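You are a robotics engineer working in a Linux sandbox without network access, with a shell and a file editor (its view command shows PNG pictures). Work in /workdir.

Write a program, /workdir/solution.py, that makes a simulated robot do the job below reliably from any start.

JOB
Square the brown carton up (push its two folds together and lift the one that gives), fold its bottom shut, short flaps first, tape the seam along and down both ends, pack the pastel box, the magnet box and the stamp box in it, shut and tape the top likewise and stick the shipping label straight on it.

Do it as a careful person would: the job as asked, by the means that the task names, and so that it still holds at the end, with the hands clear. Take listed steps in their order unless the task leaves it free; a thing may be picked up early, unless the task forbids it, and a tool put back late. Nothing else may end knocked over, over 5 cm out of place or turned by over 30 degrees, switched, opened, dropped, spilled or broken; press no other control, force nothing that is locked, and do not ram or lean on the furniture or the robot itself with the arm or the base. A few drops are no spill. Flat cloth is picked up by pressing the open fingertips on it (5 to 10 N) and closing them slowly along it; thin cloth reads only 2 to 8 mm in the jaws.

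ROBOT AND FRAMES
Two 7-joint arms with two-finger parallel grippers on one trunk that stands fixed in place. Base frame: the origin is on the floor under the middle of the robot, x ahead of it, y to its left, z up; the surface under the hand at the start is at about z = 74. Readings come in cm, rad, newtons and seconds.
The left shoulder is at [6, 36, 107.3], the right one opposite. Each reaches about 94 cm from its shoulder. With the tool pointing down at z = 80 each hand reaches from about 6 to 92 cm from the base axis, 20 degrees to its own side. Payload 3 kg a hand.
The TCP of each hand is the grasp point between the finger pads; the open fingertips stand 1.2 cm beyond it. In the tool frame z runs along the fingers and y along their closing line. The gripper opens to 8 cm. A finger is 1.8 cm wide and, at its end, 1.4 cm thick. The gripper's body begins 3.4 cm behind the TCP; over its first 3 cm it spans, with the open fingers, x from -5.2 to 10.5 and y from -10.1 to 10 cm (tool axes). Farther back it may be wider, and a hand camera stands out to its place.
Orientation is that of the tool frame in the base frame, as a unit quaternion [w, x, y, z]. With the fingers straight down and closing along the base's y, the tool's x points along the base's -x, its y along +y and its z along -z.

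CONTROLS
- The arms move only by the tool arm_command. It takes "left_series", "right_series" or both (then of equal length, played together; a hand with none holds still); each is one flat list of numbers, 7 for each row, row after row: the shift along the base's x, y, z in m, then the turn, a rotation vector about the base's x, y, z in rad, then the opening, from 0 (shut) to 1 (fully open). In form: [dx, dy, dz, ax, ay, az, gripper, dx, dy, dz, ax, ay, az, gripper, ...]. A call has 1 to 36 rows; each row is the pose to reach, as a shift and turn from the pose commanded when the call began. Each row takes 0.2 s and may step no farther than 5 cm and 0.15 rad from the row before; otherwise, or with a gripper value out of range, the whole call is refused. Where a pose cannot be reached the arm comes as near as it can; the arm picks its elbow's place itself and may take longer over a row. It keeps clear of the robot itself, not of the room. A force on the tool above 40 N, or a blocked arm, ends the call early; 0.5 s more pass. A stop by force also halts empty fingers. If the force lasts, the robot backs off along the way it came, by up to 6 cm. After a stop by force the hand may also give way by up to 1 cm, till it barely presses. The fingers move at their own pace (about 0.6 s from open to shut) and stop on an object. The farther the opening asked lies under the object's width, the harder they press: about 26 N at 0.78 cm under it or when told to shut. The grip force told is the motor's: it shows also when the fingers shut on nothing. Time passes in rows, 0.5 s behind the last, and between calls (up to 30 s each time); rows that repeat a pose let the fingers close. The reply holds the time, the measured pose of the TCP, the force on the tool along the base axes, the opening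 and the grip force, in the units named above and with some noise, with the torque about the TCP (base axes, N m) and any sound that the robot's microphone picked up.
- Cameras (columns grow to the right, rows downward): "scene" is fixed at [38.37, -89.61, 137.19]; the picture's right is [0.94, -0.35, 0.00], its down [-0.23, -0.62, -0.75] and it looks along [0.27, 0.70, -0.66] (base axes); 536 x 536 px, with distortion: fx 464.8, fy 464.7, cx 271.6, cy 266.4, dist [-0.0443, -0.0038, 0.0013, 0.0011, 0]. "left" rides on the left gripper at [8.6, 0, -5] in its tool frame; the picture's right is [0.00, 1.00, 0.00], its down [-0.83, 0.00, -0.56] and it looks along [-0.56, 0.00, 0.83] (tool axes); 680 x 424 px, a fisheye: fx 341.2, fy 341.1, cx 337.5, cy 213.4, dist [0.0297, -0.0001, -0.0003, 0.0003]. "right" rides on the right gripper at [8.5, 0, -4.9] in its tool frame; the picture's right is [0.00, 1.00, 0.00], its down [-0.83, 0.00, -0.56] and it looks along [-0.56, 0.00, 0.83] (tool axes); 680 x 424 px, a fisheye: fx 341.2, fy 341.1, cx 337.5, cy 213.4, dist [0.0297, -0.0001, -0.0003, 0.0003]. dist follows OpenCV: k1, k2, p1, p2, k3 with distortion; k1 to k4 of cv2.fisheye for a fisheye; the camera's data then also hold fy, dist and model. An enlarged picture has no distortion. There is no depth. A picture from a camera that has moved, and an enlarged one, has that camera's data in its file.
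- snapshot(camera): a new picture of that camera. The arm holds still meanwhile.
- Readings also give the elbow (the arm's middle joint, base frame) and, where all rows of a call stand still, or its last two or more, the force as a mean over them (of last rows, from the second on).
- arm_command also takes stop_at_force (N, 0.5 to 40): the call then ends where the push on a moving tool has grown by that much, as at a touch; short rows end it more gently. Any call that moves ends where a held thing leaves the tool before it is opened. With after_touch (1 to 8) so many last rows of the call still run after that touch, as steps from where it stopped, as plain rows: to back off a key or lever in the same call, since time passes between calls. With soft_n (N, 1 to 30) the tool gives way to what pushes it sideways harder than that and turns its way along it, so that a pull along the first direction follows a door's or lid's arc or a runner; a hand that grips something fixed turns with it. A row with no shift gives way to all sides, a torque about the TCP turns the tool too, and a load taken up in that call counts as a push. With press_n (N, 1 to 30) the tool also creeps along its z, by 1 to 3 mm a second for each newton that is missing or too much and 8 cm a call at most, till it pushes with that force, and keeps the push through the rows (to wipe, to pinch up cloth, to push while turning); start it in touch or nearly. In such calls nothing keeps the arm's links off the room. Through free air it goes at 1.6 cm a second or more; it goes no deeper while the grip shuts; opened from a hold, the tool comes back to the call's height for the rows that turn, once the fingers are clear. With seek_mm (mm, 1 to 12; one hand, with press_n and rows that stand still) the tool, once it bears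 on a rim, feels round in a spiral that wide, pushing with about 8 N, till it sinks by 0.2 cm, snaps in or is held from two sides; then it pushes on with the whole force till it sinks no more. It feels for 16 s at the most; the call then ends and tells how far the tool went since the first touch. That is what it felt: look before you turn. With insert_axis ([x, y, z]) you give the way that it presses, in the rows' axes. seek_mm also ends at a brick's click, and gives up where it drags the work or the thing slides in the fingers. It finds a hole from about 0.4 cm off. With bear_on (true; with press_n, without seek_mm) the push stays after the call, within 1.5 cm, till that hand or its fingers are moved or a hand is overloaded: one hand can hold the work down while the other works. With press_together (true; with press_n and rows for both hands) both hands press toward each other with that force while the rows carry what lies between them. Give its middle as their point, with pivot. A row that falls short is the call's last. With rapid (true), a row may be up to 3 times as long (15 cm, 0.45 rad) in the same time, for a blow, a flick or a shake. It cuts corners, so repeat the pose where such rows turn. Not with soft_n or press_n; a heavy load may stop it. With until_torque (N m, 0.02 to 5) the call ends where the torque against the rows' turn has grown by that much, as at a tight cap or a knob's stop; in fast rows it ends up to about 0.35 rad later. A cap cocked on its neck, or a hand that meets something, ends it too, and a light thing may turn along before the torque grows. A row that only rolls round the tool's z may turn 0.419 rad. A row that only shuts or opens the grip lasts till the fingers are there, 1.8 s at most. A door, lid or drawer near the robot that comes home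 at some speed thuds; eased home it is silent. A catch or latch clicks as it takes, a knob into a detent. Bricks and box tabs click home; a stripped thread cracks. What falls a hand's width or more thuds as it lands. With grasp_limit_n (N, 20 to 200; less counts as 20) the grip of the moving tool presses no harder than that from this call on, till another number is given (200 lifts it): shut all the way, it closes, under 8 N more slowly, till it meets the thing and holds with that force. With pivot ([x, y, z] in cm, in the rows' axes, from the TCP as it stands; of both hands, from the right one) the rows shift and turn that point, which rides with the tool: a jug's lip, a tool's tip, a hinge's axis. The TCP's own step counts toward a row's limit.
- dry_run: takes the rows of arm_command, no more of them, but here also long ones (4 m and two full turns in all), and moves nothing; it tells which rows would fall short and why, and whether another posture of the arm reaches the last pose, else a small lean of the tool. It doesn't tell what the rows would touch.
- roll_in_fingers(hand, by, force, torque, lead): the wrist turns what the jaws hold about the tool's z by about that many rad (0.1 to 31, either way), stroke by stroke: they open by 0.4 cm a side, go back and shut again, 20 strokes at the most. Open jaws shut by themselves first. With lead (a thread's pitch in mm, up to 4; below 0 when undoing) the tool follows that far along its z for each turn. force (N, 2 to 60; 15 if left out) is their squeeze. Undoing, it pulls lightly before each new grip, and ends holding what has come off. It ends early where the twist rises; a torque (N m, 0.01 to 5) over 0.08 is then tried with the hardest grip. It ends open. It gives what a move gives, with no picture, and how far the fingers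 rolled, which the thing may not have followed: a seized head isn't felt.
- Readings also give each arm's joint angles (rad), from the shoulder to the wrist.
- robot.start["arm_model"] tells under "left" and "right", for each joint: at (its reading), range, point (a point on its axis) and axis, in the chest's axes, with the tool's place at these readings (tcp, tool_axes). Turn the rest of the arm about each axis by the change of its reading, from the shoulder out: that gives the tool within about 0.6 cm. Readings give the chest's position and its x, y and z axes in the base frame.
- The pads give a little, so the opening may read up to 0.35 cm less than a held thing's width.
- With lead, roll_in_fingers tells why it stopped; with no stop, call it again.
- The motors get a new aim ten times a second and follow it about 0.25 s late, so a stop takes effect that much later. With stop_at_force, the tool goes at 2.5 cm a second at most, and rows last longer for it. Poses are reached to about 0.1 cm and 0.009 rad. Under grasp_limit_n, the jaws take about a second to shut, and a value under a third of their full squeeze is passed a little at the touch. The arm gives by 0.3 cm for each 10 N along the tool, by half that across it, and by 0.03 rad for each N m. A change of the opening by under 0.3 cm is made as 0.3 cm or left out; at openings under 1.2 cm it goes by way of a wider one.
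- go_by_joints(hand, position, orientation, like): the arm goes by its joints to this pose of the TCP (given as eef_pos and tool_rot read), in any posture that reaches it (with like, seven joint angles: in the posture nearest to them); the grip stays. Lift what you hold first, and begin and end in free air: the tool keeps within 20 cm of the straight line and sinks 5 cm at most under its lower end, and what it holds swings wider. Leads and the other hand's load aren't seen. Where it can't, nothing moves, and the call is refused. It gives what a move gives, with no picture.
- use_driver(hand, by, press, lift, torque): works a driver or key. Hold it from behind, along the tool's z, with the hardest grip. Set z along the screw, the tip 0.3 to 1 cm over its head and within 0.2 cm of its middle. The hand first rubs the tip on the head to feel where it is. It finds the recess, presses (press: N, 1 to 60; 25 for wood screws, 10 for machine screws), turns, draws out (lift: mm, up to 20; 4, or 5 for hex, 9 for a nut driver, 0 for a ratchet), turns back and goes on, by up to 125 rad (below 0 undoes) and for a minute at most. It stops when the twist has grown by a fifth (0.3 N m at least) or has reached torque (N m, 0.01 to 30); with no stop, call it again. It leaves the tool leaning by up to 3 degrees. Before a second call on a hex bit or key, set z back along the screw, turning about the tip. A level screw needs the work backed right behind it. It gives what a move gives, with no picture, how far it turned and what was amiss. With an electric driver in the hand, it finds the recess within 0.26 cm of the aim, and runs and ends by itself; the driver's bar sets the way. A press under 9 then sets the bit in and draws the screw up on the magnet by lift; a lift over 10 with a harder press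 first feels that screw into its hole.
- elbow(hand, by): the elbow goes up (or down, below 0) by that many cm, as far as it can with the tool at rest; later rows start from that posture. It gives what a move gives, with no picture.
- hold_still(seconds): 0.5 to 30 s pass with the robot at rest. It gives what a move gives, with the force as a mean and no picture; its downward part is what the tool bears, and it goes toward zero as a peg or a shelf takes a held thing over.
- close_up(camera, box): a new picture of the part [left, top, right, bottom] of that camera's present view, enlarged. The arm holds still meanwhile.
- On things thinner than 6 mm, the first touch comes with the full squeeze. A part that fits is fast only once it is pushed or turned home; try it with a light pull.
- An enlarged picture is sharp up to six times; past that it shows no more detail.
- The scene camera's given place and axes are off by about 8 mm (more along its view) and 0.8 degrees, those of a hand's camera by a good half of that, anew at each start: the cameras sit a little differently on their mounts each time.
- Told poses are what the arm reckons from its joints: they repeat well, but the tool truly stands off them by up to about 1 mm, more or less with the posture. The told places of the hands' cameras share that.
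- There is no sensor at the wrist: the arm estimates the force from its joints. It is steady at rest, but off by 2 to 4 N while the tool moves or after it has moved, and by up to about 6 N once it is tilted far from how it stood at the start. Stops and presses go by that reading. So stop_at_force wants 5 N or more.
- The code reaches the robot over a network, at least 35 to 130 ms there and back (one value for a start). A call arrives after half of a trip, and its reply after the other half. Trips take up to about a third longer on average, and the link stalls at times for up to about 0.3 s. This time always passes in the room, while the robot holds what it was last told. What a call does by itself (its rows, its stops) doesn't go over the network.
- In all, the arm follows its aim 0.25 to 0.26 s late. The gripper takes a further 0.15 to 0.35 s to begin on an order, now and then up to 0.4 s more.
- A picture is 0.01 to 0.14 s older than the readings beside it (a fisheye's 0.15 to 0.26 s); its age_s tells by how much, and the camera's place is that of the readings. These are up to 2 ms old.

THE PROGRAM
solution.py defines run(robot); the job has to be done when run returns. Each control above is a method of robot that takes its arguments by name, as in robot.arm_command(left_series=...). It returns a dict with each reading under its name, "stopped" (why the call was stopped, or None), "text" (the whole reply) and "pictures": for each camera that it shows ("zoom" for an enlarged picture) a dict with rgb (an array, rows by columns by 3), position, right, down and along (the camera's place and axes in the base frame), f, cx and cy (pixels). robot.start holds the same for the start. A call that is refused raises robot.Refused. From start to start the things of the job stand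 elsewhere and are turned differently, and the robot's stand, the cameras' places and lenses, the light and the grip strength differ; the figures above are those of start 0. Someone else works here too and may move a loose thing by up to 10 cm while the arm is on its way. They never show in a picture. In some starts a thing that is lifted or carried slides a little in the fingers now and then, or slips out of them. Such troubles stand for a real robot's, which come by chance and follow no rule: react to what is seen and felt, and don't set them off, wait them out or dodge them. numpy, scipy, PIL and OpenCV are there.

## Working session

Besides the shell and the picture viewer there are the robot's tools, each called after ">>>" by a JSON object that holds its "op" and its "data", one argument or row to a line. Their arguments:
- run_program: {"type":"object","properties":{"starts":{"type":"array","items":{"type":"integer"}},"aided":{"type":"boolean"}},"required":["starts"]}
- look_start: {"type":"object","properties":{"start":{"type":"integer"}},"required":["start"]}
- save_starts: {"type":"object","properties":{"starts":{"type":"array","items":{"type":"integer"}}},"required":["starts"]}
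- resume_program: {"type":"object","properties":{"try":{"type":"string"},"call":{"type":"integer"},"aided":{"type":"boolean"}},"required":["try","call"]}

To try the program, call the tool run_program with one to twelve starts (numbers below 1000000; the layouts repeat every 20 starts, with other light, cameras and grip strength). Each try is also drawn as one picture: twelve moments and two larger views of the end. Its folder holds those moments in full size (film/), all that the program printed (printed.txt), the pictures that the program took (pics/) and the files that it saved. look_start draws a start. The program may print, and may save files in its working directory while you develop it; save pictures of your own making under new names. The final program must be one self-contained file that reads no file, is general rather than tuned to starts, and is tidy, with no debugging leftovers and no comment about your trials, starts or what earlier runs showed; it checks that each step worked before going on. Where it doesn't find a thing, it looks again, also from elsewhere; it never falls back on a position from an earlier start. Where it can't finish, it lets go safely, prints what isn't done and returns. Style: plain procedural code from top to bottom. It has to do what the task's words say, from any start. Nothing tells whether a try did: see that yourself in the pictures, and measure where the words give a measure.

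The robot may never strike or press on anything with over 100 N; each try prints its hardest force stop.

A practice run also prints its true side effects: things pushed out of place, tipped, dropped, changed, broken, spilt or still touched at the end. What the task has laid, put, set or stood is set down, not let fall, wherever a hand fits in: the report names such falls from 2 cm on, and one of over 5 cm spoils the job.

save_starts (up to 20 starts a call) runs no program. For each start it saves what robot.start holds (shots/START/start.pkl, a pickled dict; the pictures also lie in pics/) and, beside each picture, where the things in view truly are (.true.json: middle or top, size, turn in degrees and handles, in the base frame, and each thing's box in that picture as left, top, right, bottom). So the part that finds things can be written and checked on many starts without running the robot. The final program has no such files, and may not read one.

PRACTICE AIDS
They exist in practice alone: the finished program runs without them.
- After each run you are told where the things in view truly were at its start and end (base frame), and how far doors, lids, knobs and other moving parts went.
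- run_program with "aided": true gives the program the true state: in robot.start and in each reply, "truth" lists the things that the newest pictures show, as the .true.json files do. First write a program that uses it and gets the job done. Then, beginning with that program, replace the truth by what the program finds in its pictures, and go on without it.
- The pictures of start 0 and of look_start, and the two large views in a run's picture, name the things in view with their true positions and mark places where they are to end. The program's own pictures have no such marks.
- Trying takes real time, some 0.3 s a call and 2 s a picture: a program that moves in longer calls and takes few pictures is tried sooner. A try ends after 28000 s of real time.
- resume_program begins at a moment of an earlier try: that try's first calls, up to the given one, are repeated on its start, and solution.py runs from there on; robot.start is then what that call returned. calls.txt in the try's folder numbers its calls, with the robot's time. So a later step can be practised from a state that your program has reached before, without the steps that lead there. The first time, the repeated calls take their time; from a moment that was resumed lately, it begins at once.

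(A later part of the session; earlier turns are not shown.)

View /workdir/pics/m.png

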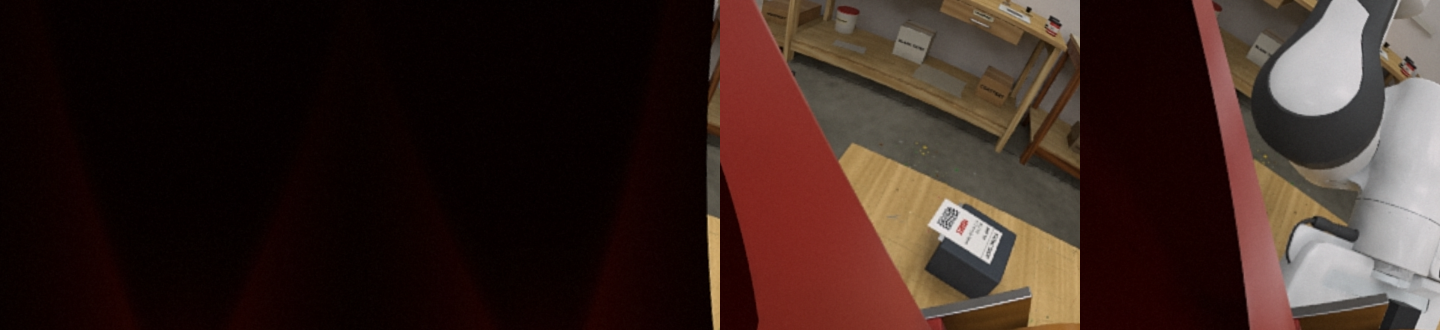

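```bash
cd /workdir; ls; wc -l src/*; cat dev/b.sh; cat dev/final.sh; grep -n "^def \|^[A-Z_]* *=" src/f_steps.py src/e_ways.py
```

```text
__pycache__
dev
pics
runs
shots
solution.py
src
start0
  283 src/a_base.py
  244 src/b_see.py
  189 src/c_find.py
   77 src/d_clear.py
  310 src/e_ways.py
  621 src/f_steps.py
   16 src/z_run.py
 1740 total
#!/bin/bash
# usage: b.sh 'python body of run(robot)' [extra file]
cd /workdir; cat src/[a-y]_*.py dev/z_dev.py $2 > solution.py; printf 'def run(robot):\n    global VERBOSE, QUIET, ECHO\n    %s\n' "$1" >> solution.py; python3 -m py_compile solution.py && python3 -m pyflakes solution.py 2>/dev/null | head
#!/bin/bash
cd /workdir; cat src/[a-z]_*.py > solution.py; python3 -m py_compile solution.py && python3 -m pyflakes solution.py 2>/dev/null | head; wc -l solution.py
src/f_steps.py:5:HIGH = TABLE + 35           # a height at which the hands pass over everything
src/f_steps.py:6:CARRYING = TABLE + 25       # and one at which a box or the tape gun does
src/f_steps.py:7:ALL_ROUND = [down(yaw) @ rot(Y, lean) for yaw in range(0, 360, 45) for lean in (-20, 0, 20)]
src/f_steps.py:10:def part(ways, first, last=None):
src/f_steps.py:14:def play(ways, doing, **options):
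src/f_steps.py:18:def overhead(hand, way, height=HIGH):
src/f_steps.py:26:def rise(*hands):
src/f_steps.py:32:def hover(ways, height=HIGH):
src/f_steps.py:49:def approach(ways):
src/f_steps.py:56:def carry(hand, p, R):
src/f_steps.py:72:def look_from_home():
src/f_steps.py:77:def look_around(yaw, tilt, x, z):
src/f_steps.py:83:def search(find, what, pictures=()):
src/f_steps.py:94:def look_at_carton(top, flaps, angle=None):
src/f_steps.py:106:def press_to(hand, newtons):
src/f_steps.py:113:def drag_path(start, goal, burden_at):
src/f_steps.py:120:def drag(path, blocks, height, grips, opening, newtons, hands=HANDS):
src/f_steps.py:138:def slide_carton(burden_at, yaw, top, flaps, walls):
src/f_steps.py:157:def survey():
src/f_steps.py:170:def look_at_lying():
src/f_steps.py:180:def open_carton():
src/f_steps.py:202:def stand_up():
src/f_steps.py:218:def square_up():
src/f_steps.py:241:def crease(ways, seconds):
src/f_steps.py:248:def fold_short_flaps(top, flaps):
src/f_steps.py:258:def fold_bottom():
src/f_steps.py:262:def hold_shut(B, top, flaps):
src/f_steps.py:275:def check_gun():
src/f_steps.py:280:def take_gun(top):
src/f_steps.py:309:def turn_gun():
src/f_steps.py:336:def return_gun():
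src/f_steps.py:346:def run_tape(B, top):
src/f_steps.py:381:def fetch_gun(top):
src/f_steps.py:398:def seal(top, walls):
src/f_steps.py:417:def tape_bottom():
src/f_steps.py:421:def turn_over():
src/f_steps.py:434:def draw_box_clear(name, flaps):
src/f_steps.py:460:def look_for_box(name, pictures=()):
src/f_steps.py:464:def open_top():
src/f_steps.py:483:def take_box(name):
src/f_steps.py:505:def lower_box(p, R):
src/f_steps.py:513:def put_box(name):
src/f_steps.py:530:def pack():
src/f_steps.py:545:def fold_top():
src/f_steps.py:556:def tape_top():
src/f_steps.py:560:def take_label(B):
src/f_steps.py:580:def press_label(B, place):
src/f_steps.py:592:def stick_label():
src/f_steps.py:609:STEPS = [survey, open_carton, stand_up, square_up, fold_bottom, tape_bottom, turn_over, open_top, pack, fold_top, tape_top, stick_label]
src/f_steps.py:612:def let_go():
src/e_ways.py:9:LABEL_ASIDE = 3.3           # from the seam to the label's middle
src/e_ways.py:10:FINGER = 0.92               # half a finger's width
src/e_ways.py:13:def pair(ways_of):
src/e_ways.py:17:def sideways(s, lean):
src/e_ways.py:22:def fold_ways(F, angle=2):
src/e_ways.py:42:def pinch_way(B, s, wall, angle, back=0.0, lift=0.0, opening=0):
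src/e_ways.py:49:def stand_up_ways(F, angle, B):
src/e_ways.py:64:def short_flap_ways(B, top, splay):
src/e_ways.py:77:def flap_way(B, s, hinge, angle, out, lean=30, side=1, gap=0.0):
src/e_ways.py:85:def splay_ways(B, hinge, deepest, lean):
src/e_ways.py:95:def splay_long_ways(B):
src/e_ways.py:99:def splay_short_ways(B):
src/e_ways.py:103:def raise_long_ways(B, flaps):
src/e_ways.py:117:def shut_long_ways(B, top, angle):
src/e_ways.py:124:def press_way(B, top, x, y, up, yaw, lean=30, opening=8):
src/e_ways.py:129:def hold_way(B, top, aside, up):
src/e_ways.py:134:def steady_way(B, top, up):
src/e_ways.py:139:def wall_way(B, s, height, lean, gap):
src/e_ways.py:145:def tumble_way(B, s, spot, turned, gap, lift=0.0, slant=13):
src/e_ways.py:153:def tumble_ways(B, turned):
src/e_ways.py:161:def box_grip(along, lean=15):
src/e_ways.py:166:def packing_way(B, x):
src/e_ways.py:173:TAPE_NEAR = ((5, 8, 5), (16, 8, 5), (14.5, -5, 5))
src/e_ways.py:174:TAPE_UP = ((11.6, -5, 5), (11.6, -0.9, 5), (11.5, 0.6, 5))
src/e_ways.py:175:TAPE_ALONG = ((10.7, 1, 5), (9, 1, 10), (4, 1, 15), (-4, 1, 20), (-10.5, 1, 30))
src/e_ways.py:176:TAPE_ROUND = ((-11.3, 1.1, 45), (-12, 0.8, 58), (-12.4, 0.8, 62), (-13.1, -0.1, 62), (-13.2, -1.5, 60))
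src/e_ways.py:177:TAPE_CUT = ((-13, -5.2, 58), (-13.5, -5.2, 22), (-18, -4.6, 22), (-18, 12, 22))
src/e_ways.py:180:def gun_frame(B, top, x, up, swing, push=0.0):
src/e_ways.py:186:def gun_way(G, opening=0):
src/e_ways.py:190:def turning_way(x, y, yaw, face, opening=0):
src/e_ways.py:196:def label_grip(dip):
src/e_ways.py:201:def peel_ways(L):
src/e_ways.py:207:def laying_ways(B):
src/e_ways.py:215:def home_ways(x, y):
src/e_ways.py:223:def every(ways, picks):
src/e_ways.py:227:def room_burden(B, half=HALF, heights=(2,), overhang=0.0):
src/e_ways.py:233:def walls_burden(B, height, lean):
src/e_ways.py:237:def opening_burden(F):
src/e_ways.py:242:def standing_burden(F, B):
src/e_ways.py:247:def folding_burden(B):
src/e_ways.py:252:def taping_burden(B, top):
src/e_ways.py:260:def tumbling_burden(B):
src/e_ways.py:265:def box_grasp(name, place, carton):
src/e_ways.py:274:def packing_burden(B):
src/e_ways.py:282:def labelling_burden(B):
src/e_ways.py:287:def straying(q, start, yaw):
src/e_ways.py:293:def best_place(burden_at, start, yaw):
src/e_ways.py:298:def slide_path(start, first, second, yaw):
src/e_ways.py:305:def best_slide(burden_at, start, yaw, walls):
```

```bash
cd /workdir; sed -n 1,112p src/f_steps.py; echo ......; sed -n 238,432p src/f_steps.py
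```

```text
# ---------------------------------------------------------------- steps that recur

HIGH = TABLE + 35           # a height at which the hands pass over everything
CARRYING = TABLE + 25       # and one at which a box or the tape gun does
ALL_ROUND = [down(yaw) @ rot(Y, lean) for yaw in range(0, 360, 45) for lean in (-20, 0, 20)]


def part(ways, first, last=None):
    return {hand: points[first:last] for hand, points in ways.items()}


def play(ways, doing, **options):
    need(move(ways, **options), 'a hand was stopped while ' + doing)


def overhead(hand, way, height=HIGH):
    """A way point raised to a height, and drawn toward the shoulder as far as the reach demands."""
    p, R = V(*way[0][:2], max(way[0][2], height)), way[1]
    inward = unit((SHOULDER * V(1, dict(SIDES)[hand], 1) - p) * V(1, 1, 0))
    p = min((p + inward * d for d in range(0, 13, 2)), key=lambda q: max(posture(hand, q, R)[0], 2.5))
    return (p,) + tuple(way[1:])


def rise(*hands):
    low = {h: [raised(aim(h), 4), overhead(h, aim(h))] for h in hands if aim(h)[0][2] < HIGH - 4}
    if low:
        move(low)


def hover(ways, height=HIGH):
    """Brings the hands over their first way points, high above the work and well apart."""
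    rise(*ways)
    first = {hand: points[0] for hand, points in ways.items()}
    across = (first['left'][0] - first['right'][0]) * V(1, 1, 0) if len(first) == 2 else Y * 99
    apart = unit(across) * max(0, 17 - np.linalg.norm(across) / 2)
    goal = {h: overhead(h, (first[h][0] + s * apart, *first[h][1:]), height) for h, s in SIDES if h in first}
    order = sorted(goal, key=lambda h: -np.linalg.norm(goal[h][0] - pos(HANDS[h == 'left'])))
    for last_try in (False, False, True):
        for hand, s in SIDES:
            if last_try and aim(hand)[0][2] > HIGH - 4:
                fly(hand, (V(40, s * 45, HIGH), down(0)))
        if all([fly(hand, goal[hand], first[hand], last_try) for hand in order]):
            return
    raise Failed('the hands did not get over their work')


def approach(ways):
    """Brings the hands to their first way points from above; tells whether they got there untouched."""
    hover(ways)
    move({h: [overhead(h, points[0]), raised(points[0], 4)] for h, points in ways.items()})
    return move(part(ways, 0, 1), stop_at_force=12)


def carry(hand, p, R):
    """Takes what a hand holds over the work to above a pose, turning it the way round that the wrist allows."""
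    start, held = aim(hand)
    q = posture(hand, *overhead(hand, (p, R), CARRYING))[1]
    roll = 0 if q is None else dict(SIDES)[hand] * np.degrees(q[6] - S['read'][hand + '_joint angles'][6])
    turn = roll + wrap(azimuth(R[:, 1]) - azimuth(held[:, 1]) - roll)
    steps = np.linspace(0, 1, 1 + int(max(abs(turn) / 20, np.linalg.norm((p - start)[:2]) / 6)))
    path = [(start + (p - start) * t * V(1, 1, 0), rot(Z, turn * t) @ held) for t in steps] + [(p, R)]
    if go(hand, overhead(hand, path[0], TABLE + 13), *[overhead(hand, way, CARRYING) for way in path], step=3, turn=7):
        return True
    if width(hand) < 1.5:
        return False
    rise(hand)
    return fly(hand, overhead(hand, (p, R)), (p, R)) and go(hand, overhead(hand, (p, R), CARRYING), step=3)


def look_from_home():
    hover(home_ways(*S['carton'][:2]))
    return [snap(hand) for hand in HANDS]


def look_around(yaw, tilt, x, z):
    """A picture from each hand, over its own half of the table."""
    hover(pair(lambda s: [(V(x, s * 24 - 18, z), rot(Z, s * yaw) @ rot(Y, tilt) @ down(0), 8)]), z)
    return [snap(hand) for hand in HANDS]


def search(find, what, pictures=()):
    """Looks for a thing, from one further place after another until it is found."""
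    found = find(pictures) if pictures else None
    for view in ((0, 20, 50, 118), (0, 25, 60, 114), (0, 10, 42, 114), (40, 15, 52, 114)):
        if found is None:
            pictures = list(pictures[-2:]) + look_around(*view)
            found = find(pictures)
    need(found is not None, what + ' was not found')
    return found


def look_at_carton(top, flaps, angle=None):
    """Books where the standing carton is; returns its frame, the angle of its walls and its flaps."""
    def find(pictures):
        q, fill = find_standing(pictures, S['carton'], top, flaps, angle)
        return q if fill > 0.45 else None

    S['pictures'] = look_from_home()
    q = search(find, 'the standing carton', S['pictures'])
    S['carton'] = q[:3]
    return site(*q[:3]), q[3], q[4:]


def press_to(hand, newtons):
    for _ in range(4):
        missing = newtons - force(hand)[2]
        if missing > 3:
            shift(hand, -Z * min(0.4, missing * 0.025))


......
    raise Failed('the carton did not stay square')


def crease(ways, seconds):
    """Bends flaps, holds them so that the folds set, and leaves them by the last three way points."""
    if approach(ways) and move(part(ways, 1, -3), step=1.5):
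        wait(seconds)
        move(part(ways, -3), step=1.5)


def fold_short_flaps(top, flaps):
    B = site(*S['carton'])
    for _ in range(3):
        crease(short_flap_ways(B, top, max(0, -min(flaps[2:]))), 5)
        B, _, flaps = look_at_carton(top, (*flaps[:2], 90, 90))
        if min(flaps[2:]) > 50:
            return flaps
    raise Failed('the short flaps did not stay folded')


def fold_bottom():
    S['flaps'] = fold_short_flaps(BOTTOM_UP, UPRIGHT)


def hold_shut(B, top, flaps):
    """Shuts the long flaps with both hands and leaves the left one holding them down."""
    ways = shut_long_ways(B, top, np.clip(min(flaps[:2]), -5, 40))
    approach(ways)
    play(part(ways, 1), 'shutting the long flaps', step=1.5)
    press_to('right', 14)
    go('left', flap_way((to_base(B, X * 4.5), B[1]), 1, (7.67, top - 0.2), 45, 5, gap=3), hold_way(B, top, 3, 10))
    go('left', hold_way(B, top, 2.5, 4.5), hold_way(B, top, 0.8, 2), hold_way(B, top, 0, 0.6), step=1.2)
    go('left', hold_way(B, top, 0, -0.3), step=0.5)
    press_to('left', 22)
    go('right', raised(aim('right'), 3), (aim('right')[0] + B[1] @ V(0, -10, 14),))


def check_gun():
    if width('right') < 1.5:
        raise Slipped('the tape gun slipped out of the fingers')


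def take_gun(top):
    """Takes the tape gun by its handle and lifts it over its resting place; first draws it clear if need be."""
    blocks = obstacles('gun') + [(site(*S['carton']), (*-HALF, 0), (*HALF, top + 3))]
    for attempt in range(6):
        hover({'right': [way_in(site(*S['gun'][:3]), X * (-10 - 3 * (attempt % 3)), down(0), 5)]})
        place = find_gun([snap('right')])
        if place is None:
            continue
        S['gun'], G = place, lying_gun(*place)
        way = gun_way(G, 5) if place[3] > 0 else turning_way(*place, 5)
        back = V(*(S['gun rest'] - place)[:2], 0)
        if np.linalg.norm(back) > 4 and burden({'right': [way]}, blocks, 1.5) > 1.5:
            back *= min(1, 12 / np.linalg.norm(back))
            hub = to_base(G, HUB)
            drag([V(*hub[:2], place[2]) + back * t for t in np.linspace(0, 1, 9)], blocks, hub[2] - TABLE, ALL_ROUND, 3.5, 9, ['right'])
            S['gun'] = place + V(*back, 0)
            continue
        go('right', raised(way, 12), raised(way, 3))
        if go('right', way, stop_at_force=8):
            grip('right', 0)
            if abs(width('right') - 2.15) < 0.4:
                shift('right', Z * 3, step=0.7)
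                p, R, _ = gun_way(site(*S['gun rest']))
                carry('right', p, R if place[3] > 0 else down(90))
                return check_gun()
        grip('right', 5)
    raise Failed('the tape gun could not be taken')


def turn_gun():
    """Lets the gun hang from the left hand, which turns it about, and takes it back from its other face."""
    def right(back, opening=0):
        return way_in(air, V(0, -back, 49), sideways(-1, 90), opening)

    def left(up, yaw, opening=0):
        return way_in(air, V(0, 0.3, 56.4 + up), down(yaw), opening)

    air, level = site(45, -6, -45), (V(54, -42, HIGH + 8), down(70))
    hover({'left': [left(6, 90, 5)]})
    go('right', level, right(8), right(0), step=3, turn=6)
    check_gun()
    go('left', left(0, 90, 5), step=2)
    grip('left', 0)
    if width('left') > 1.5:
        grip('right', 5)
        go('right', right(11, 5))
        go('left', left(0, 0), left(0, -90))
        go('right', right(0, 5), step=2)
        grip('right', 0)
    grip('left', 5)
    shift('left', Z * 6)
    go('right', right(8), level, step=3, turn=6)
    check_gun()
    carry('right', *turning_way(*S['gun rest'])[:2])


def return_gun():
    way = gun_way(site(*S['gun rest'])) if S['gun'][3] > 0 else turning_way(*S['gun rest'])
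    go('right', raised(way, 22), raised(way, 2), step=3, turn=6)
    check_gun()
    go('right', raised(way, -0.6), step=0.5, stop_at_force=6)
    grip('right', 5)
    shift('right', Z * 10)
    S['gun'] = S['gun rest']


def run_tape(B, top):
    """Tapes up the far end wall, along the seam and down the near end wall, and cuts the tape off."""
    def along(*stages, step=0.8, turn=3.5):
        go('right', *[gun_way(gun_frame(B, top, *stage, push)) for stage in stages], step=step, turn=turn)
        check_gun()

    push = 0.0
    first = gun_way(gun_frame(B, top, *TAPE_NEAR[0]))
    go('right', (first[0] - B[1][:, 1] * 12, first[1]), step=2.5, turn=6)
    for stage in TAPE_NEAR[1:]:
        along(stage, step=2.5, turn=6)
    weight = force('right')[2]
    along(*TAPE_UP)
    for stage in TAPE_ALONG:
        for _ in range(4):
            along(stage)
            missing = 12 - (force('right')[2] - weight)
            if abs(missing) < 4:
                break
            push = np.clip(push + np.clip(missing * 0.025, -0.3, 0.3), -1, 1)
        if stage == TAPE_ALONG[2]:
            go('left', hold_way(B, top, 0, 4), steady_way(B, top, 5), steady_way(B, top, 0.7), step=2)
            go('left', steady_way(B, top, -0.4), step=0.5)
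            press_to('left', 25)
    along(*TAPE_ROUND)
    weight = force('right')
    for x in np.arange(-12.5, -10.9, 0.3):
        along((x, -1.5, 58))
        if (weight - force('right')) @ B[1][:, 0] > 6:
            break
    along((x + 0.3, -5.2, 58), *TAPE_CUT[:2])
    along(*TAPE_CUT[2:], step=2, turn=7)
    shift('left', B[1] @ V(0, 8, 14))


def fetch_gun(top):
    """Finds the tape gun where it has fallen and lays it back in its place, the right way up."""
    for _ in range(5):
        grip('right', 5)
        S['gun'] = search(find_gun, 'the tape gun')
        if np.all(np.abs(S['gun'] - S['gun rest']) < (2, 2, 10, 1)):
            return
        try:
            take_gun(top)
            if S['gun'][3] < 0:
                turn_gun()
            return_gun()
        except Slipped:
            pass
    raise Failed('the tape gun could not be laid back')


def seal(top, walls):
    """Shuts the long flaps and tapes them, anew if the tape gun slips or the tape leaves a gap."""
    B, S['flaps'] = slide_carton(lambda B: taping_burden(B, top), 18, top, S['flaps'], walls)
    for _ in range(4):
        hold_shut(B, top, S['flaps'])
        laid = False
        try:
            take_gun(top)
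            run_tape(B, top)
            laid = True
            return_gun()
        except Slipped:
            fetch_gun(top)
        B, _, S['flaps'] = look_at_carton(top, SHUT)
        if laid and np.mean(S['flaps'][:2]) > 66 and seam_covered(S['pictures'], B, top):
            return
    raise Failed('the seam could not be taped')


def tape_bottom():
    seal(BOTTOM_UP, BOTTOM_WALLS)


def turn_over():
    B = slide_carton(tumbling_burden, -10, BOTTOM_UP, SHUT, BOTTOM_WALLS)[0]
    approach(tumble_ways(B, 0))
    for turned in (0, 90):
        ways = tumble_ways(B, turned)
        play(part(ways, 0, 1), 'reaching for the walls')
        play(part(ways, 1, 2), 'taking hold of the carton', step=0.6)
        play(part(ways, 2, -2), 'turning the carton over', step=2.5)
        play(part(ways, -2), 'setting the carton down', step=0.6)
    move(pair(lambda s: [tumble_way(B, s, (-4, 8.9), 180, 4, 12, 45)]))
    S['flaps'] = look_at_carton(TOP_UP, UPRIGHT)[2]
```

```bash
cd /workdir; sed -n 1,12p src/e_ways.py; sed -n 115,262p src/e_ways.py; cat dev/x.py; cat dev/z_dev.py
```

```text
# ---------------------------------------------------------------- the hands' ways about the carton
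# A standing carton's frame has x along its long walls. The left hand works on its +y side (s = 1)
# or at its +x end, the right hand (s = -1) opposite. top is the height of the carton once the flaps
# that are uppermost are shut; a flap's angle is 0 upright and 90 shut.

BOTTOM_WALLS, OPEN_WALLS, TOP_WALLS = (15, 30), (14, 45), (8.5, 28)     # height and lean of sliding hands
LABEL_ASIDE = 3.3           # from the seam to the label's middle
FINGER = 0.92               # half a finger's width




def shut_long_ways(B, top, angle):
    """Presses both long flaps shut, beyond the carton's middle."""
    ahead, hinge = (to_base(B, X * 4.5), B[1]), (7.67, top - 0.2)
    return pair(lambda s: [flap_way(ahead, s, hinge, angle - 10, 11, gap=3), flap_way(ahead, s, hinge, angle - 10, 5.5, gap=1)]
                + [flap_way(ahead, s, hinge, a, 5.7 - a / 100) for a in np.linspace(angle, 90, 7)])


def press_way(B, top, x, y, up, yaw, lean=30, opening=8):
    """The left hand's fingertips on or over the shut flaps."""
    return tips_at(B, V(x, y, top + up + FINGER * sin(lean)), rot(Z, yaw) @ sideways(1, lean), opening)


def hold_way(B, top, aside, up):
    """One fingertip on each long flap, toward the end that is taped last."""
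    return press_way(B, top, -5, aside, up, 45)


def steady_way(B, top, up):
    """Both fingertips beside the tape's way."""
    return press_way(B, top, 2, 6, up, 0, 45)


def wall_way(B, s, height, lean, gap):
    """The fingers' narrow sides against a long wall."""
    R = sideways(s, lean)
    return tips_at(B, V(0, s * (HALF[1] + gap + FINGER * cos(lean)), height), R, 8)


def tumble_way(B, s, spot, turned, gap, lift=0.0, slant=13):
    """The fingers' ends against a long wall, at a spot (x, z) of the carton that is being turned over."""
    T, slant = rot(Y, turned), slant * cos(turned)
    middle = HALF[0] * abs(sin(turned)) + 8.94 * abs(cos(turned)) + lift
    point = T @ V(spot[0], s * (HALF[1] + gap + 0.75 * abs(sin(slant))), spot[1] - 8.94) + Z * middle
    return tips_at(B, point, T @ sideways(s, 90 - slant), 8)


def tumble_ways(B, turned):
    """A quarter turn end over end."""
    spot = (-4, 15.9 if turned == 0 else 8.9)
    stages = ([(turned, 2.0), (turned, -0.6)] + [(turned + a, -0.6, 1.5) for a in range(0, 91, 10)]
              + [(turned + 90, -0.6, 0.1), (turned + 90, 2.0)])
    return pair(lambda s: [tumble_way(B, s, spot, *stage) for stage in stages])


def box_grip(along, lean=15):
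    """Fingers down across a box, leaning along it so that the camera is raised."""
    return frame(along * sin(lean) - Z * cos(lean), along)


def packing_way(B, x):
    """The lowest that the hand can go in the carton; off its middle the gripper's body stays over the rim."""
    return to_base(B, V(x, -0.3, 7.9 if x else 3.6)), box_grip(-B[1][:, 1]), 6


ROLLER, HUB = V(14.1, -5.0, 2.9), V(3.65, 0.85, 5.45)       # in the tape gun's frame
# The roller's way: along the carton, over its top, and the gun's swing.
TAPE_NEAR = ((5, 8, 5), (16, 8, 5), (14.5, -5, 5))
TAPE_UP = ((11.6, -5, 5), (11.6, -0.9, 5), (11.5, 0.6, 5))
TAPE_ALONG = ((10.7, 1, 5), (9, 1, 10), (4, 1, 15), (-4, 1, 20), (-10.5, 1, 30))
TAPE_ROUND = ((-11.3, 1.1, 45), (-12, 0.8, 58), (-12.4, 0.8, 62), (-13.1, -0.1, 62), (-13.2, -1.5, 60))
TAPE_CUT = ((-13, -5.2, 58), (-13.5, -5.2, 22), (-18, -4.6, 22), (-18, 12, 22))


def gun_frame(B, top, x, up, swing, push=0.0):
    """The gun with its roller over the seam, pointing down but for a swing toward +x, and pushed on by so much."""
    R = rot(Y, -swing) @ np.column_stack([-Z, X, -Y])
    return to_base(B, V(x, 0, top + up) - R @ (ROLLER - X * push)), B[1] @ R


def gun_way(G, opening=0):
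    return way_in(G, V(-4.6, -1.75, 2.9), rot(Y, -16) @ down(0), opening)


def turning_way(x, y, yaw, face, opening=0):
    """A grip on the lying gun that suits both its faces and leaves the handle's end to the other hand."""
    G = lying_gun(x, y, yaw, face)
    return to_base(G, V(-5.8, -1.75, 3.2)), G[1] * V(1, face, 1) @ down(180), opening


def label_grip(dip):
    """The fingers close upright on a level sheet that lies toward +x."""
    return frame(V(cos(dip), 0, -sin(dip)), Y)


def peel_ways(L):
    """The fingers close on the end of the label that stands out of the feeder, bend it up and draw it off."""
    stages = ((-10, 0.2, 4), (-4.15, 0.2, 4), (-4.15, 0.6, 2.6), (-4.2, 1.0, 1.3), (-4.2, 1.3, 0), (-7, 3, 0), (-13, 7, 0), (-13, 16, 0))
    return {'left': [tips_at(L, V(x, 0, LABEL_HEIGHT + up), label_grip(37), opening) for x, up, opening in stages]}


def laying_ways(B):
    """Sets the label's far end on the carton, lowers the rest about it and lets go."""
    arc = [(5.7 - reach * cos(a), reach * sin(a), dip, 0)
           for a, reach, dip in ((48, 10.1, 37), (40, 10.1, 37), (30, 10, 37), (20, 9.9, 40), (14, 9.85, 45))]
    stages = [(-1, 16, 37, 0), (-0.9, 9.5, 37, 0), *arc, (-3.9, 2.2, 47, 1.3), (-7, 2.2, 47, 1.3), (-12, 6, 47, 1.3)]
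    return {'left': [tips_at(B, V(x, LABEL_ASIDE, TOP_UP + up), label_grip(dip), opening) for x, up, dip, opening in stages]}


def home_ways(x, y):
    """Both hands high beside a place, their cameras toward it."""
    return pair(lambda s: [(V(x - 3, y + s * 21, TABLE + 35), sideways(s, 8), 8)])


# ---------------------------------------------------------------- choosing where to work
# Each *_burden tells how awkward a step would be with the carton at a place.

def every(ways, picks):
    return {hand: [points[i] for i in picks] for hand, points in ways.items()}


def room_burden(B, half=HALF, heights=(2,), overhang=0.0):
    """For the carton itself: near other things, or over the table's edge."""
    balls = outline_balls(B, half, heights)
    return 3 * crowding(balls, obstacles(), 2.5) + 3 * max(0.0, S['table'][0] - overhang - balls[:, 0].min()) ** 2


def walls_burden(B, height, lean):
    return burden(pair(lambda s: [wall_way(B, s, height, lean, 1.5)]), obstacles()) + room_burden(B)


def opening_burden(F):
    return (burden(every(fold_ways(F), (0, 10)), obstacles(), 1.5) + room_burden(F, FLAT, (1,), 4) / 2
            + burden(every(stand_up_ways(F, 62, site(*plan_of(F)[:2], 90)), (0, 2)), obstacles()))


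def standing_burden(F, B):
    return (burden(every(stand_up_ways(F, 62, B), (5, -1)), obstacles()) + room_burden(B, V(14, 7.5))
            + burden(pair(lambda s: [pinch_way(B, s, -1, angle, back=3) for angle in (64, 138)]), obstacles()))


def folding_burden(B):
    return (burden(pair(lambda s: [pinch_way(B, s, 1, angle, back=3) for angle in (90, 138)]), obstacles()) + walls_burden(B, *BOTTOM_WALLS)
            + burden(every(short_flap_ways(B, BOTTOM_UP, 0), (0, 8)), obstacles()))


def taping_burden(B, top):
    guns = [gun_frame(B, top, *stage) for stage in (*TAPE_NEAR[1:], TAPE_ROUND[3], TAPE_CUT[0], TAPE_CUT[2])]
    roll = V(*[(*to_base(G, V(3.7, 0.85, 2.9)), 5.8) for G in guns])
    return (burden({'right': [gun_way(G) for G in guns]}, obstacles('gun')) + crowding(roll, obstacles('gun'), 3)
            + burden({'left': [hold_way(B, top, 0, 0), steady_way(B, top, 0)]}, obstacles())
            + walls_burden(B, top - 2.5, 30))


def tumbling_burden(B):
    return (sum(burden(every(tumble_ways(B, turned), (0, 7, 13)), obstacles()) for turned in (0, 90))
            + walls_burden(B, *OPEN_WALLS) + room_burden(B, V(14.5, 7.85), (4,), 3))
def run_tape(B, top):
    global TAPING
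    def along(*stages, step=0.8, turn=3.5):
        for stage in stages: go('right', gun_way(gun_frame(B, top, *stage, push)), step=step, turn=turn)
        check_gun()
    push = 0.0; TAPING = top
    snap('right')
    first = gun_way(gun_frame(B, top, *TAPE_NEAR[0]))
    go('right', (first[0] - B[1][:, 1] * 12, first[1]), step=2.5, turn=6)
    for stage in TAPE_NEAR[1:]:
        along(stage, step=2.5, turn=6)
    weight = force('right')[2]; snap('right')
    along(*TAPE_UP); snap('right')
    for stage in TAPE_ALONG:
        for _ in range(4):
            along(stage)
            missing = 12 - (force('right')[2] - weight)
            if abs(missing) < 4:
                break
            push = np.clip(push + np.clip(missing * 0.025, -0.3, 0.3), -1, 1)
        if stage == TAPE_ALONG[2]:
            snap('right')
            go('left', hold_way(B, top, 0, 4), steady_way(B, top, 5), steady_way(B, top, 0.7), step=2)
            go('left', steady_way(B, top, -0.4), step=0.5)
            press_to('left', 25)
    snap('right'); along(*TAPE_ROUND[:3]); along(*TAPE_ROUND[3:]); snap('right')
    weight = force('right')
    for x in np.arange(-12.5, -10.9, 0.3):
        along((x, -1.5, 58))
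        if (weight - force('right')) @ B[1][:, 0] > 6:
            break
    along((x + 0.3, -5.2, 58)); snap('right'); along(*TAPE_CUT[:2]); snap('right')
    along(*TAPE_CUT[2:], step=2, turn=7); TAPING = 0
    shift('left', B[1] @ V(0, 8, 14))
def x1(): ends(BOTTOM_UP)


# ================= development wrapper =================
import re, pickle, time, traceback, builtins
_F = open('log.txt', 'w'); ECHO = True
def print(*a):
    builtins.print(*a, file=_F, flush=True)
    if ECHO or str(a[0]).startswith(('FAILED', '== end')): builtins.print(*a)
_T = {}
class Spy:
    def __init__(self, robot, n):
        self.r, self.n, self.start, self.Refused = robot, n, robot.start, robot.Refused
    def __getattr__(self, name):
        def call(**kw):
            STATES[self.n] = pickle.dumps({k: v for k, v in S.items() if k not in ('robot', 'read', 'pictures', 'held', 'held2')})
            self.n += 1
            try: r = getattr(self.r, name)(**kw)
            except self.Refused as e:
                print(f'   #{self.n} REFUSED {name} {str(e)[:150]}'); self.n -= 1; raise
            if name == 'snapshot': _T.update({t['name'].replace('brown carton ', ''): dict(t, n=self.n) for t in r.get('truth') or []})
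            for t in r.get('truth') or []:
                if not t['name'].startswith('brown'):
                    c = V(*t['centre'], t['yaw'] / 10); old = WAS.setdefault(t['name'], c)
                    r0 = r; r = {**S['read'], **r}; hs = [h for h in HANDS if S['opening'][h] == 0 and np.linalg.norm(V(*r[h + '_eef_pos']) - c[:3]) < 7 and (r[h + '_gripper_width'] > 1.5 or 'shipp' in t['name'])]
                    if hs:
                        h = hs[0]; loc = (c[:3] - V(*r[h + '_eef_pos'])) @ Rotation.from_quat(np.roll(r[h + '_tool_rot'], -1)).as_matrix(); was = HELD.setdefault(t['name'], loc); WAS[t['name']] = c
                        if np.abs(loc - was).max() > (0.3 if 'shipp' not in t['name'] else 9): print(f"   #{self.n} SLID {t['name'][:10]} {rd(was)}>{rd(loc)} yaw {t['yaw']} tilt {t['tilt']}"); HELD[t['name']] = loc
                        continue
                    HELD.pop(t['name'], None)
                    if np.abs(wrap((c - old) * 10) / 10)[3] > 0.4 or np.abs(c - old)[:3].max() > 0.35: print(f"   #{self.n} MOVED {t['name'][:10]} {rd(old[:3])}>{rd(c[:3])} yaw {old[3] * 10:.0f}>{t['yaw']:.0f} tilt {t['tilt']}"); WAS[t['name']] = c
            if TAPING and name == 'arm_command' and 'right_series' in kw:
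                T = {t['name']: t for t in r.get('truth') or []}; R = Rotation.from_quat(np.roll(r['right_tool_rot'], -1)).as_matrix(); B = site(*S['carton']); p = V(*r['right_eef_pos'])
                G = R @ (rot(Y, -16) @ down(0)).T; line = f"      {self.n} roller{rd(to_frame(B, p + G @ (ROLLER - V(-4.6, -1.75, 2.9))) - Z * TAPING)} sw{np.degrees(np.arctan2(-(G[:, 0] @ B[1][:, 0]), -G[2, 0])):.0f} F{rd(V(*r['right_contact_force']) @ B[1], 0)} M{V(*r['right_wrist_torque']) @ B[1][:, 1]:.2f} g{r['right_grasp_force']:.0f} w{r['right_gripper_width']:.2f} FL{rd(V(*r['left_contact_force']) @ B[1], 0)}"
                if 'red tape gun' in T: line += f" gun{rd((V(*T['red tape gun']['centre']) - p) @ R)}"
                if 'brown carton' in T: line += f" wall{rd(to_frame(B, V(*T['brown carton']['centre']))[:2])}{wrap(T['brown carton']['yaw'] - S['carton'][2], 90):.0f}"
                print(line.replace('.0,', ',').replace('.0]', ']'), *re.findall('heard: [a-z, ]*', r['text']))
            m = ' | '.join(l for l in r['text'].split('\n') if not l.startswith(('clock', 'left_', 'right_', 'chest')) and 'joints allow' not in l and 'stops so far' not in l and 'picture' not in l)
            if TAPING and m.startswith('heard'): m = ''
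            if VERBOSE and name == 'arm_command' or (m and name != 'snapshot' and not ('as much as was asked' in m and QUIET)):
                print(f'   #{self.n} {name[:6]}', ' '.join(f"{h[0].upper()}{np.round(r[h + '_eef_pos'], 1).tolist()}F{np.round(r[h + '_contact_force']).astype(int).tolist()}w{r[h + '_gripper_width']:.1f}" for h in HANDS if h + '_series' in kw or kw.get('hand') == h).replace(' ', ''), m.replace('out of reach, approached as far as the arm can', 'OOR').replace('(the readings are from after the stop); the commanded pose is now the measured one', '')[:220])
            return r
        return call
TAPING = 0; VERBOSE = False; QUIET = True
def rd(a, k=1): return str(np.round(np.asarray(a, float), k).tolist()).replace(' ', '')
def fresh(): return {k: t for k, t in _T.items() if t['n'] > S['robot'].n - 8}
def true_standing(yaw):
    T = fresh(); pv = {k: V(*t['pivot']) for k, t in T.items() if k.endswith('flap')}
    us = [V(*t['axis']) for k, t in T.items() if k.endswith('flap') and k.split()[0] in ('front', 'back')]
    u = us[0] * np.sign(us[0] @ V(cos(yaw), sin(yaw), 0))
    pv.update({k.replace('brown carton', 'front'): V(*t['centre']) for k, t in T.items() if k in ('brown carton', 'back wall', 'left wall', 'right wall')})
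    m = {w: np.mean([p for k, p in pv.items() if k.startswith(w)], 0) for w in ('front', 'back', 'left', 'right') if any(k.startswith(w) for k in pv)}
    c = (m['front'] + m['back']) / 2 if 'front' in m and 'back' in m else (m['left'] + m['right']) / 2
    return V(c[0], c[1], azimuth(u))
def flaps_now():
    T = fresh()
    return ' '.join(e[0] + ':' + ','.join(f"{T[k]['now']:.0f}" if k in T else '?' for k in [f'{w} {e} flap' for w in ('front', 'back', 'left', 'right')]) for e in ('bottom', 'top')) + ' th' + ','.join(f"{T[k]['now']:.0f}" for k in ('right wall', 'left wall') if k in T)[:3]
LOG = []; STATES = {}; PICS = []; WAS = {}; HELD = {}
def _wrap(name, show):
    f = globals()[name]
    def g(*a, **k):
        t = time.process_time(); r = f(*a, **k)
        try: s = show(r, *a, **k)
        except Exception as e: s = f'{r} ({e!r})'[:150]
        if s: print(f"  #{S['robot'].n} {name}: {s}" + (f' {time.process_time() - t:.0f}s' if time.process_time() - t > 3 else ''))
        if name.startswith('find_') and a: LOG.append((name, [p['n'] for p in a[0]], a[1:], k, r, fresh()))
        return r
    globals()[name] = g
def _lying(r, *a):
    s = f'{rd(r[0])} fill {r[1]:.2f}'
    if 'brown carton' in fresh():
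        t = fresh()['brown carton']; yaw = t['yaw'] + 90; c = V(*t['centre']) - rot(Z, yaw) @ Y * 7.5
        s += f" err {rd(r[0][:3] - V(c[0], c[1], yaw))} {flaps_now().split()[-1]}"
    return s
def _standing(r, *a):
    s = f'{rd(r[0][:3])}{rd(r[0][3:], 0)} fill {r[1]:.2f}'
    if fresh(): s += f' err {rd(r[0][:3] - true_standing(r[0][2]))} {flaps_now()}'
    return s
def _thing(name, dy, per):
    def show(r, pics, *a, **k):
        n = a[0] if name is None else name
        if r is None: return f'{n} NOT FOUND'
        q = r[0] if isinstance(r, tuple) else r; t = fresh().get(n) or (_T.get(n) if len(pics) > 4 else None)
        return f'{n[:6]} {rd(q)}' + (f" err {rd([q[0] - t['centre'][0], q[1] - t['centre'][1], wrap(q[2] - t['yaw'] - dy, per)])} z{t['centre'][2]} tilt{t['tilt']}" if t else '')
    return show
_snap = snap
def snap(hand):
    p = _snap(hand); p['n'] = S['robot'].n; PICS.append(({k: v for k, v in p.items()}, fresh())); return p
_wrap('find_lying', _lying); _wrap('find_standing', _standing)
_wrap('find_gun', _thing('red tape gun', 0, 360)); _wrap('find_box', _thing(None, 0, 180)); _wrap('find_label', _thing('shipping label', 90, 360))
_wrap('find_sheet', lambda r, p, x, y, h: h > 8 and _thing('shipping label', 90, 180)(r, p))
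_wrap('seam_covered', lambda r, *a: str(r)); _wrap('shows_inside', lambda r, *a: str(r))
_wrap('best_place', lambda r, *a: rd(r, 0)); _wrap('best_slide', lambda r, *a: rd(r[-1], 0))
def dev_run(robot, steps, resume=None, first=0, last=99, call=None):
    begin(robot); n = 0
    if call:
        S.update(pickle.loads(pickle.load(open(f'/workdir/runs/{resume}/states.pkl', 'rb'))[call])); n = call
    elif resume:
        old = pickle.load(open(f'/workdir/runs/{resume}/state{first}.pkl', 'rb')); n = old.pop('n'); S.update(old)
    S['robot'] = Spy(robot, n)
    if n: S.setdefault('gun rest', S['gun']); S.setdefault('caution', 1.7); S['gun'], S['gun rest'] = (V(*S[k], 1)[:4] for k in ('gun', 'gun rest'))
    try:
        for i, step in list(enumerate(steps))[first:last + 1]:
            print(f"== {i} {getattr(step, '__name__', '')} at call {S['robot'].n} t={S['read']['clock']:.0f}")
            pickle.dump({**{k: v for k, v in S.items() if k not in ('robot', 'read', 'pictures')}, 'n': S['robot'].n}, open(f'state{i}.pkl', 'wb'))
            step()
        print(f"== end at call {S['robot'].n} t={S['read']['clock']:.0f}")
        pickle.dump({**{k: v for k, v in S.items() if k not in ('robot', 'read', 'pictures')}, 'n': S['robot'].n}, open(f'state{i + 1}.pkl', 'wb'))
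    except Exception:
        tb = traceback.extract_tb(__import__('sys').exc_info()[2])
        print('FAILED at call', S['robot'].n, '>'.join(f.name for f in tb[1:]), traceback.format_exc().splitlines()[-1], tb[-1].line[:80] if tb[-1].name != 'need' else '')
        builtins.print(traceback.format_exc(), file=_F, flush=True)
    pickle.dump(STATES, open('states.pkl', 'wb'))
    pickle.dump((S['mount'], S['cast'], S.get('table'), LOG, PICS), open('log.pkl', 'wb'))
def see(name, cam='scene', at=None, n=45):
    """scene zoom on a point"""
    if at is not None:
        if 'scene' not in _T: _T['scene'] = dict(S['robot'].snapshot(camera='scene')['pictures']['scene'], n=-99)
        c = _T['scene']; d = at - c['position']; u, v = c['cx'] + c['f'] * (d @ c['right']) / (d @ c['along']), c['cy'] + c['f'] * (d @ c['down']) / (d @ c['along'])
        u, v = np.clip([u, v], n, 535 - n)
        r = S['robot'].close_up(camera='scene', box=[int(u - n), int(v - n), int(u + n), int(v + n)]); im = r['pictures']['zoom']['rgb']
    else:
        r = S['robot'].snapshot(camera=cam); im = r['pictures'][cam]['rgb']
    note(r); SEEN.append(im); cv2.imwrite(f'see{len(SEEN):02}.png', im[..., ::-1])
    t = [t for t in r.get('truth') or [] if t['name'] == name]
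    return t and (t[0]['centre'], t[0]['yaw'], t[0]['tilt'])
SEEN = []
def ends(top):
    """dev: pictures of both tape ends"""
    B = site(*S['carton'])
    hover({'left': [(to_base(B, V(20, 16, 0)), rot(X, -10) @ down(-110), 8)], 'right': [(to_base(B, V(-18, -12, 0)), down(50), 8)]})
    for h, s in SIDES:
        p = snap(h); c = to_base(B, V(s * 11.4, 0, top - 2.5)); uv = project(p, c); r = 9 * p['f'] / np.linalg.norm(c - p['position'])
        z = S['robot'].close_up(camera=h, box=[int(v) for v in np.clip((uv[0] - r, uv[1] - r, uv[0] + r, uv[1] + r), 0, (679, 423, 679, 423))])
        note(z); SEEN.append(0); cv2.imwrite(f'see{len(SEEN):02}.png', z['pictures']['zoom']['rgb'][..., ::-1])
    hover({'right': [(V(30, -25, HIGH), down(0), 8)]})
    see('', at=to_base(B, V(-11.4, 0, top - 2.5)), n=40)
    see('', at=to_base(B, V(11.4, 0, top - 2.5)), n=40)
_wrap('label_hangs', lambda r, p, tool: str(r) + ' %.2f' % np.mean(sample(p, evidence(p, 'label'), to_base(tool, np.stack((lambda a, b: [a, 0.5 - 0.26 * b, b])(*np.meshgrid(np.arange(-3, 3.1, 0.3), np.arange(3, 9.1, 0.3))), -1))) > 0))
```

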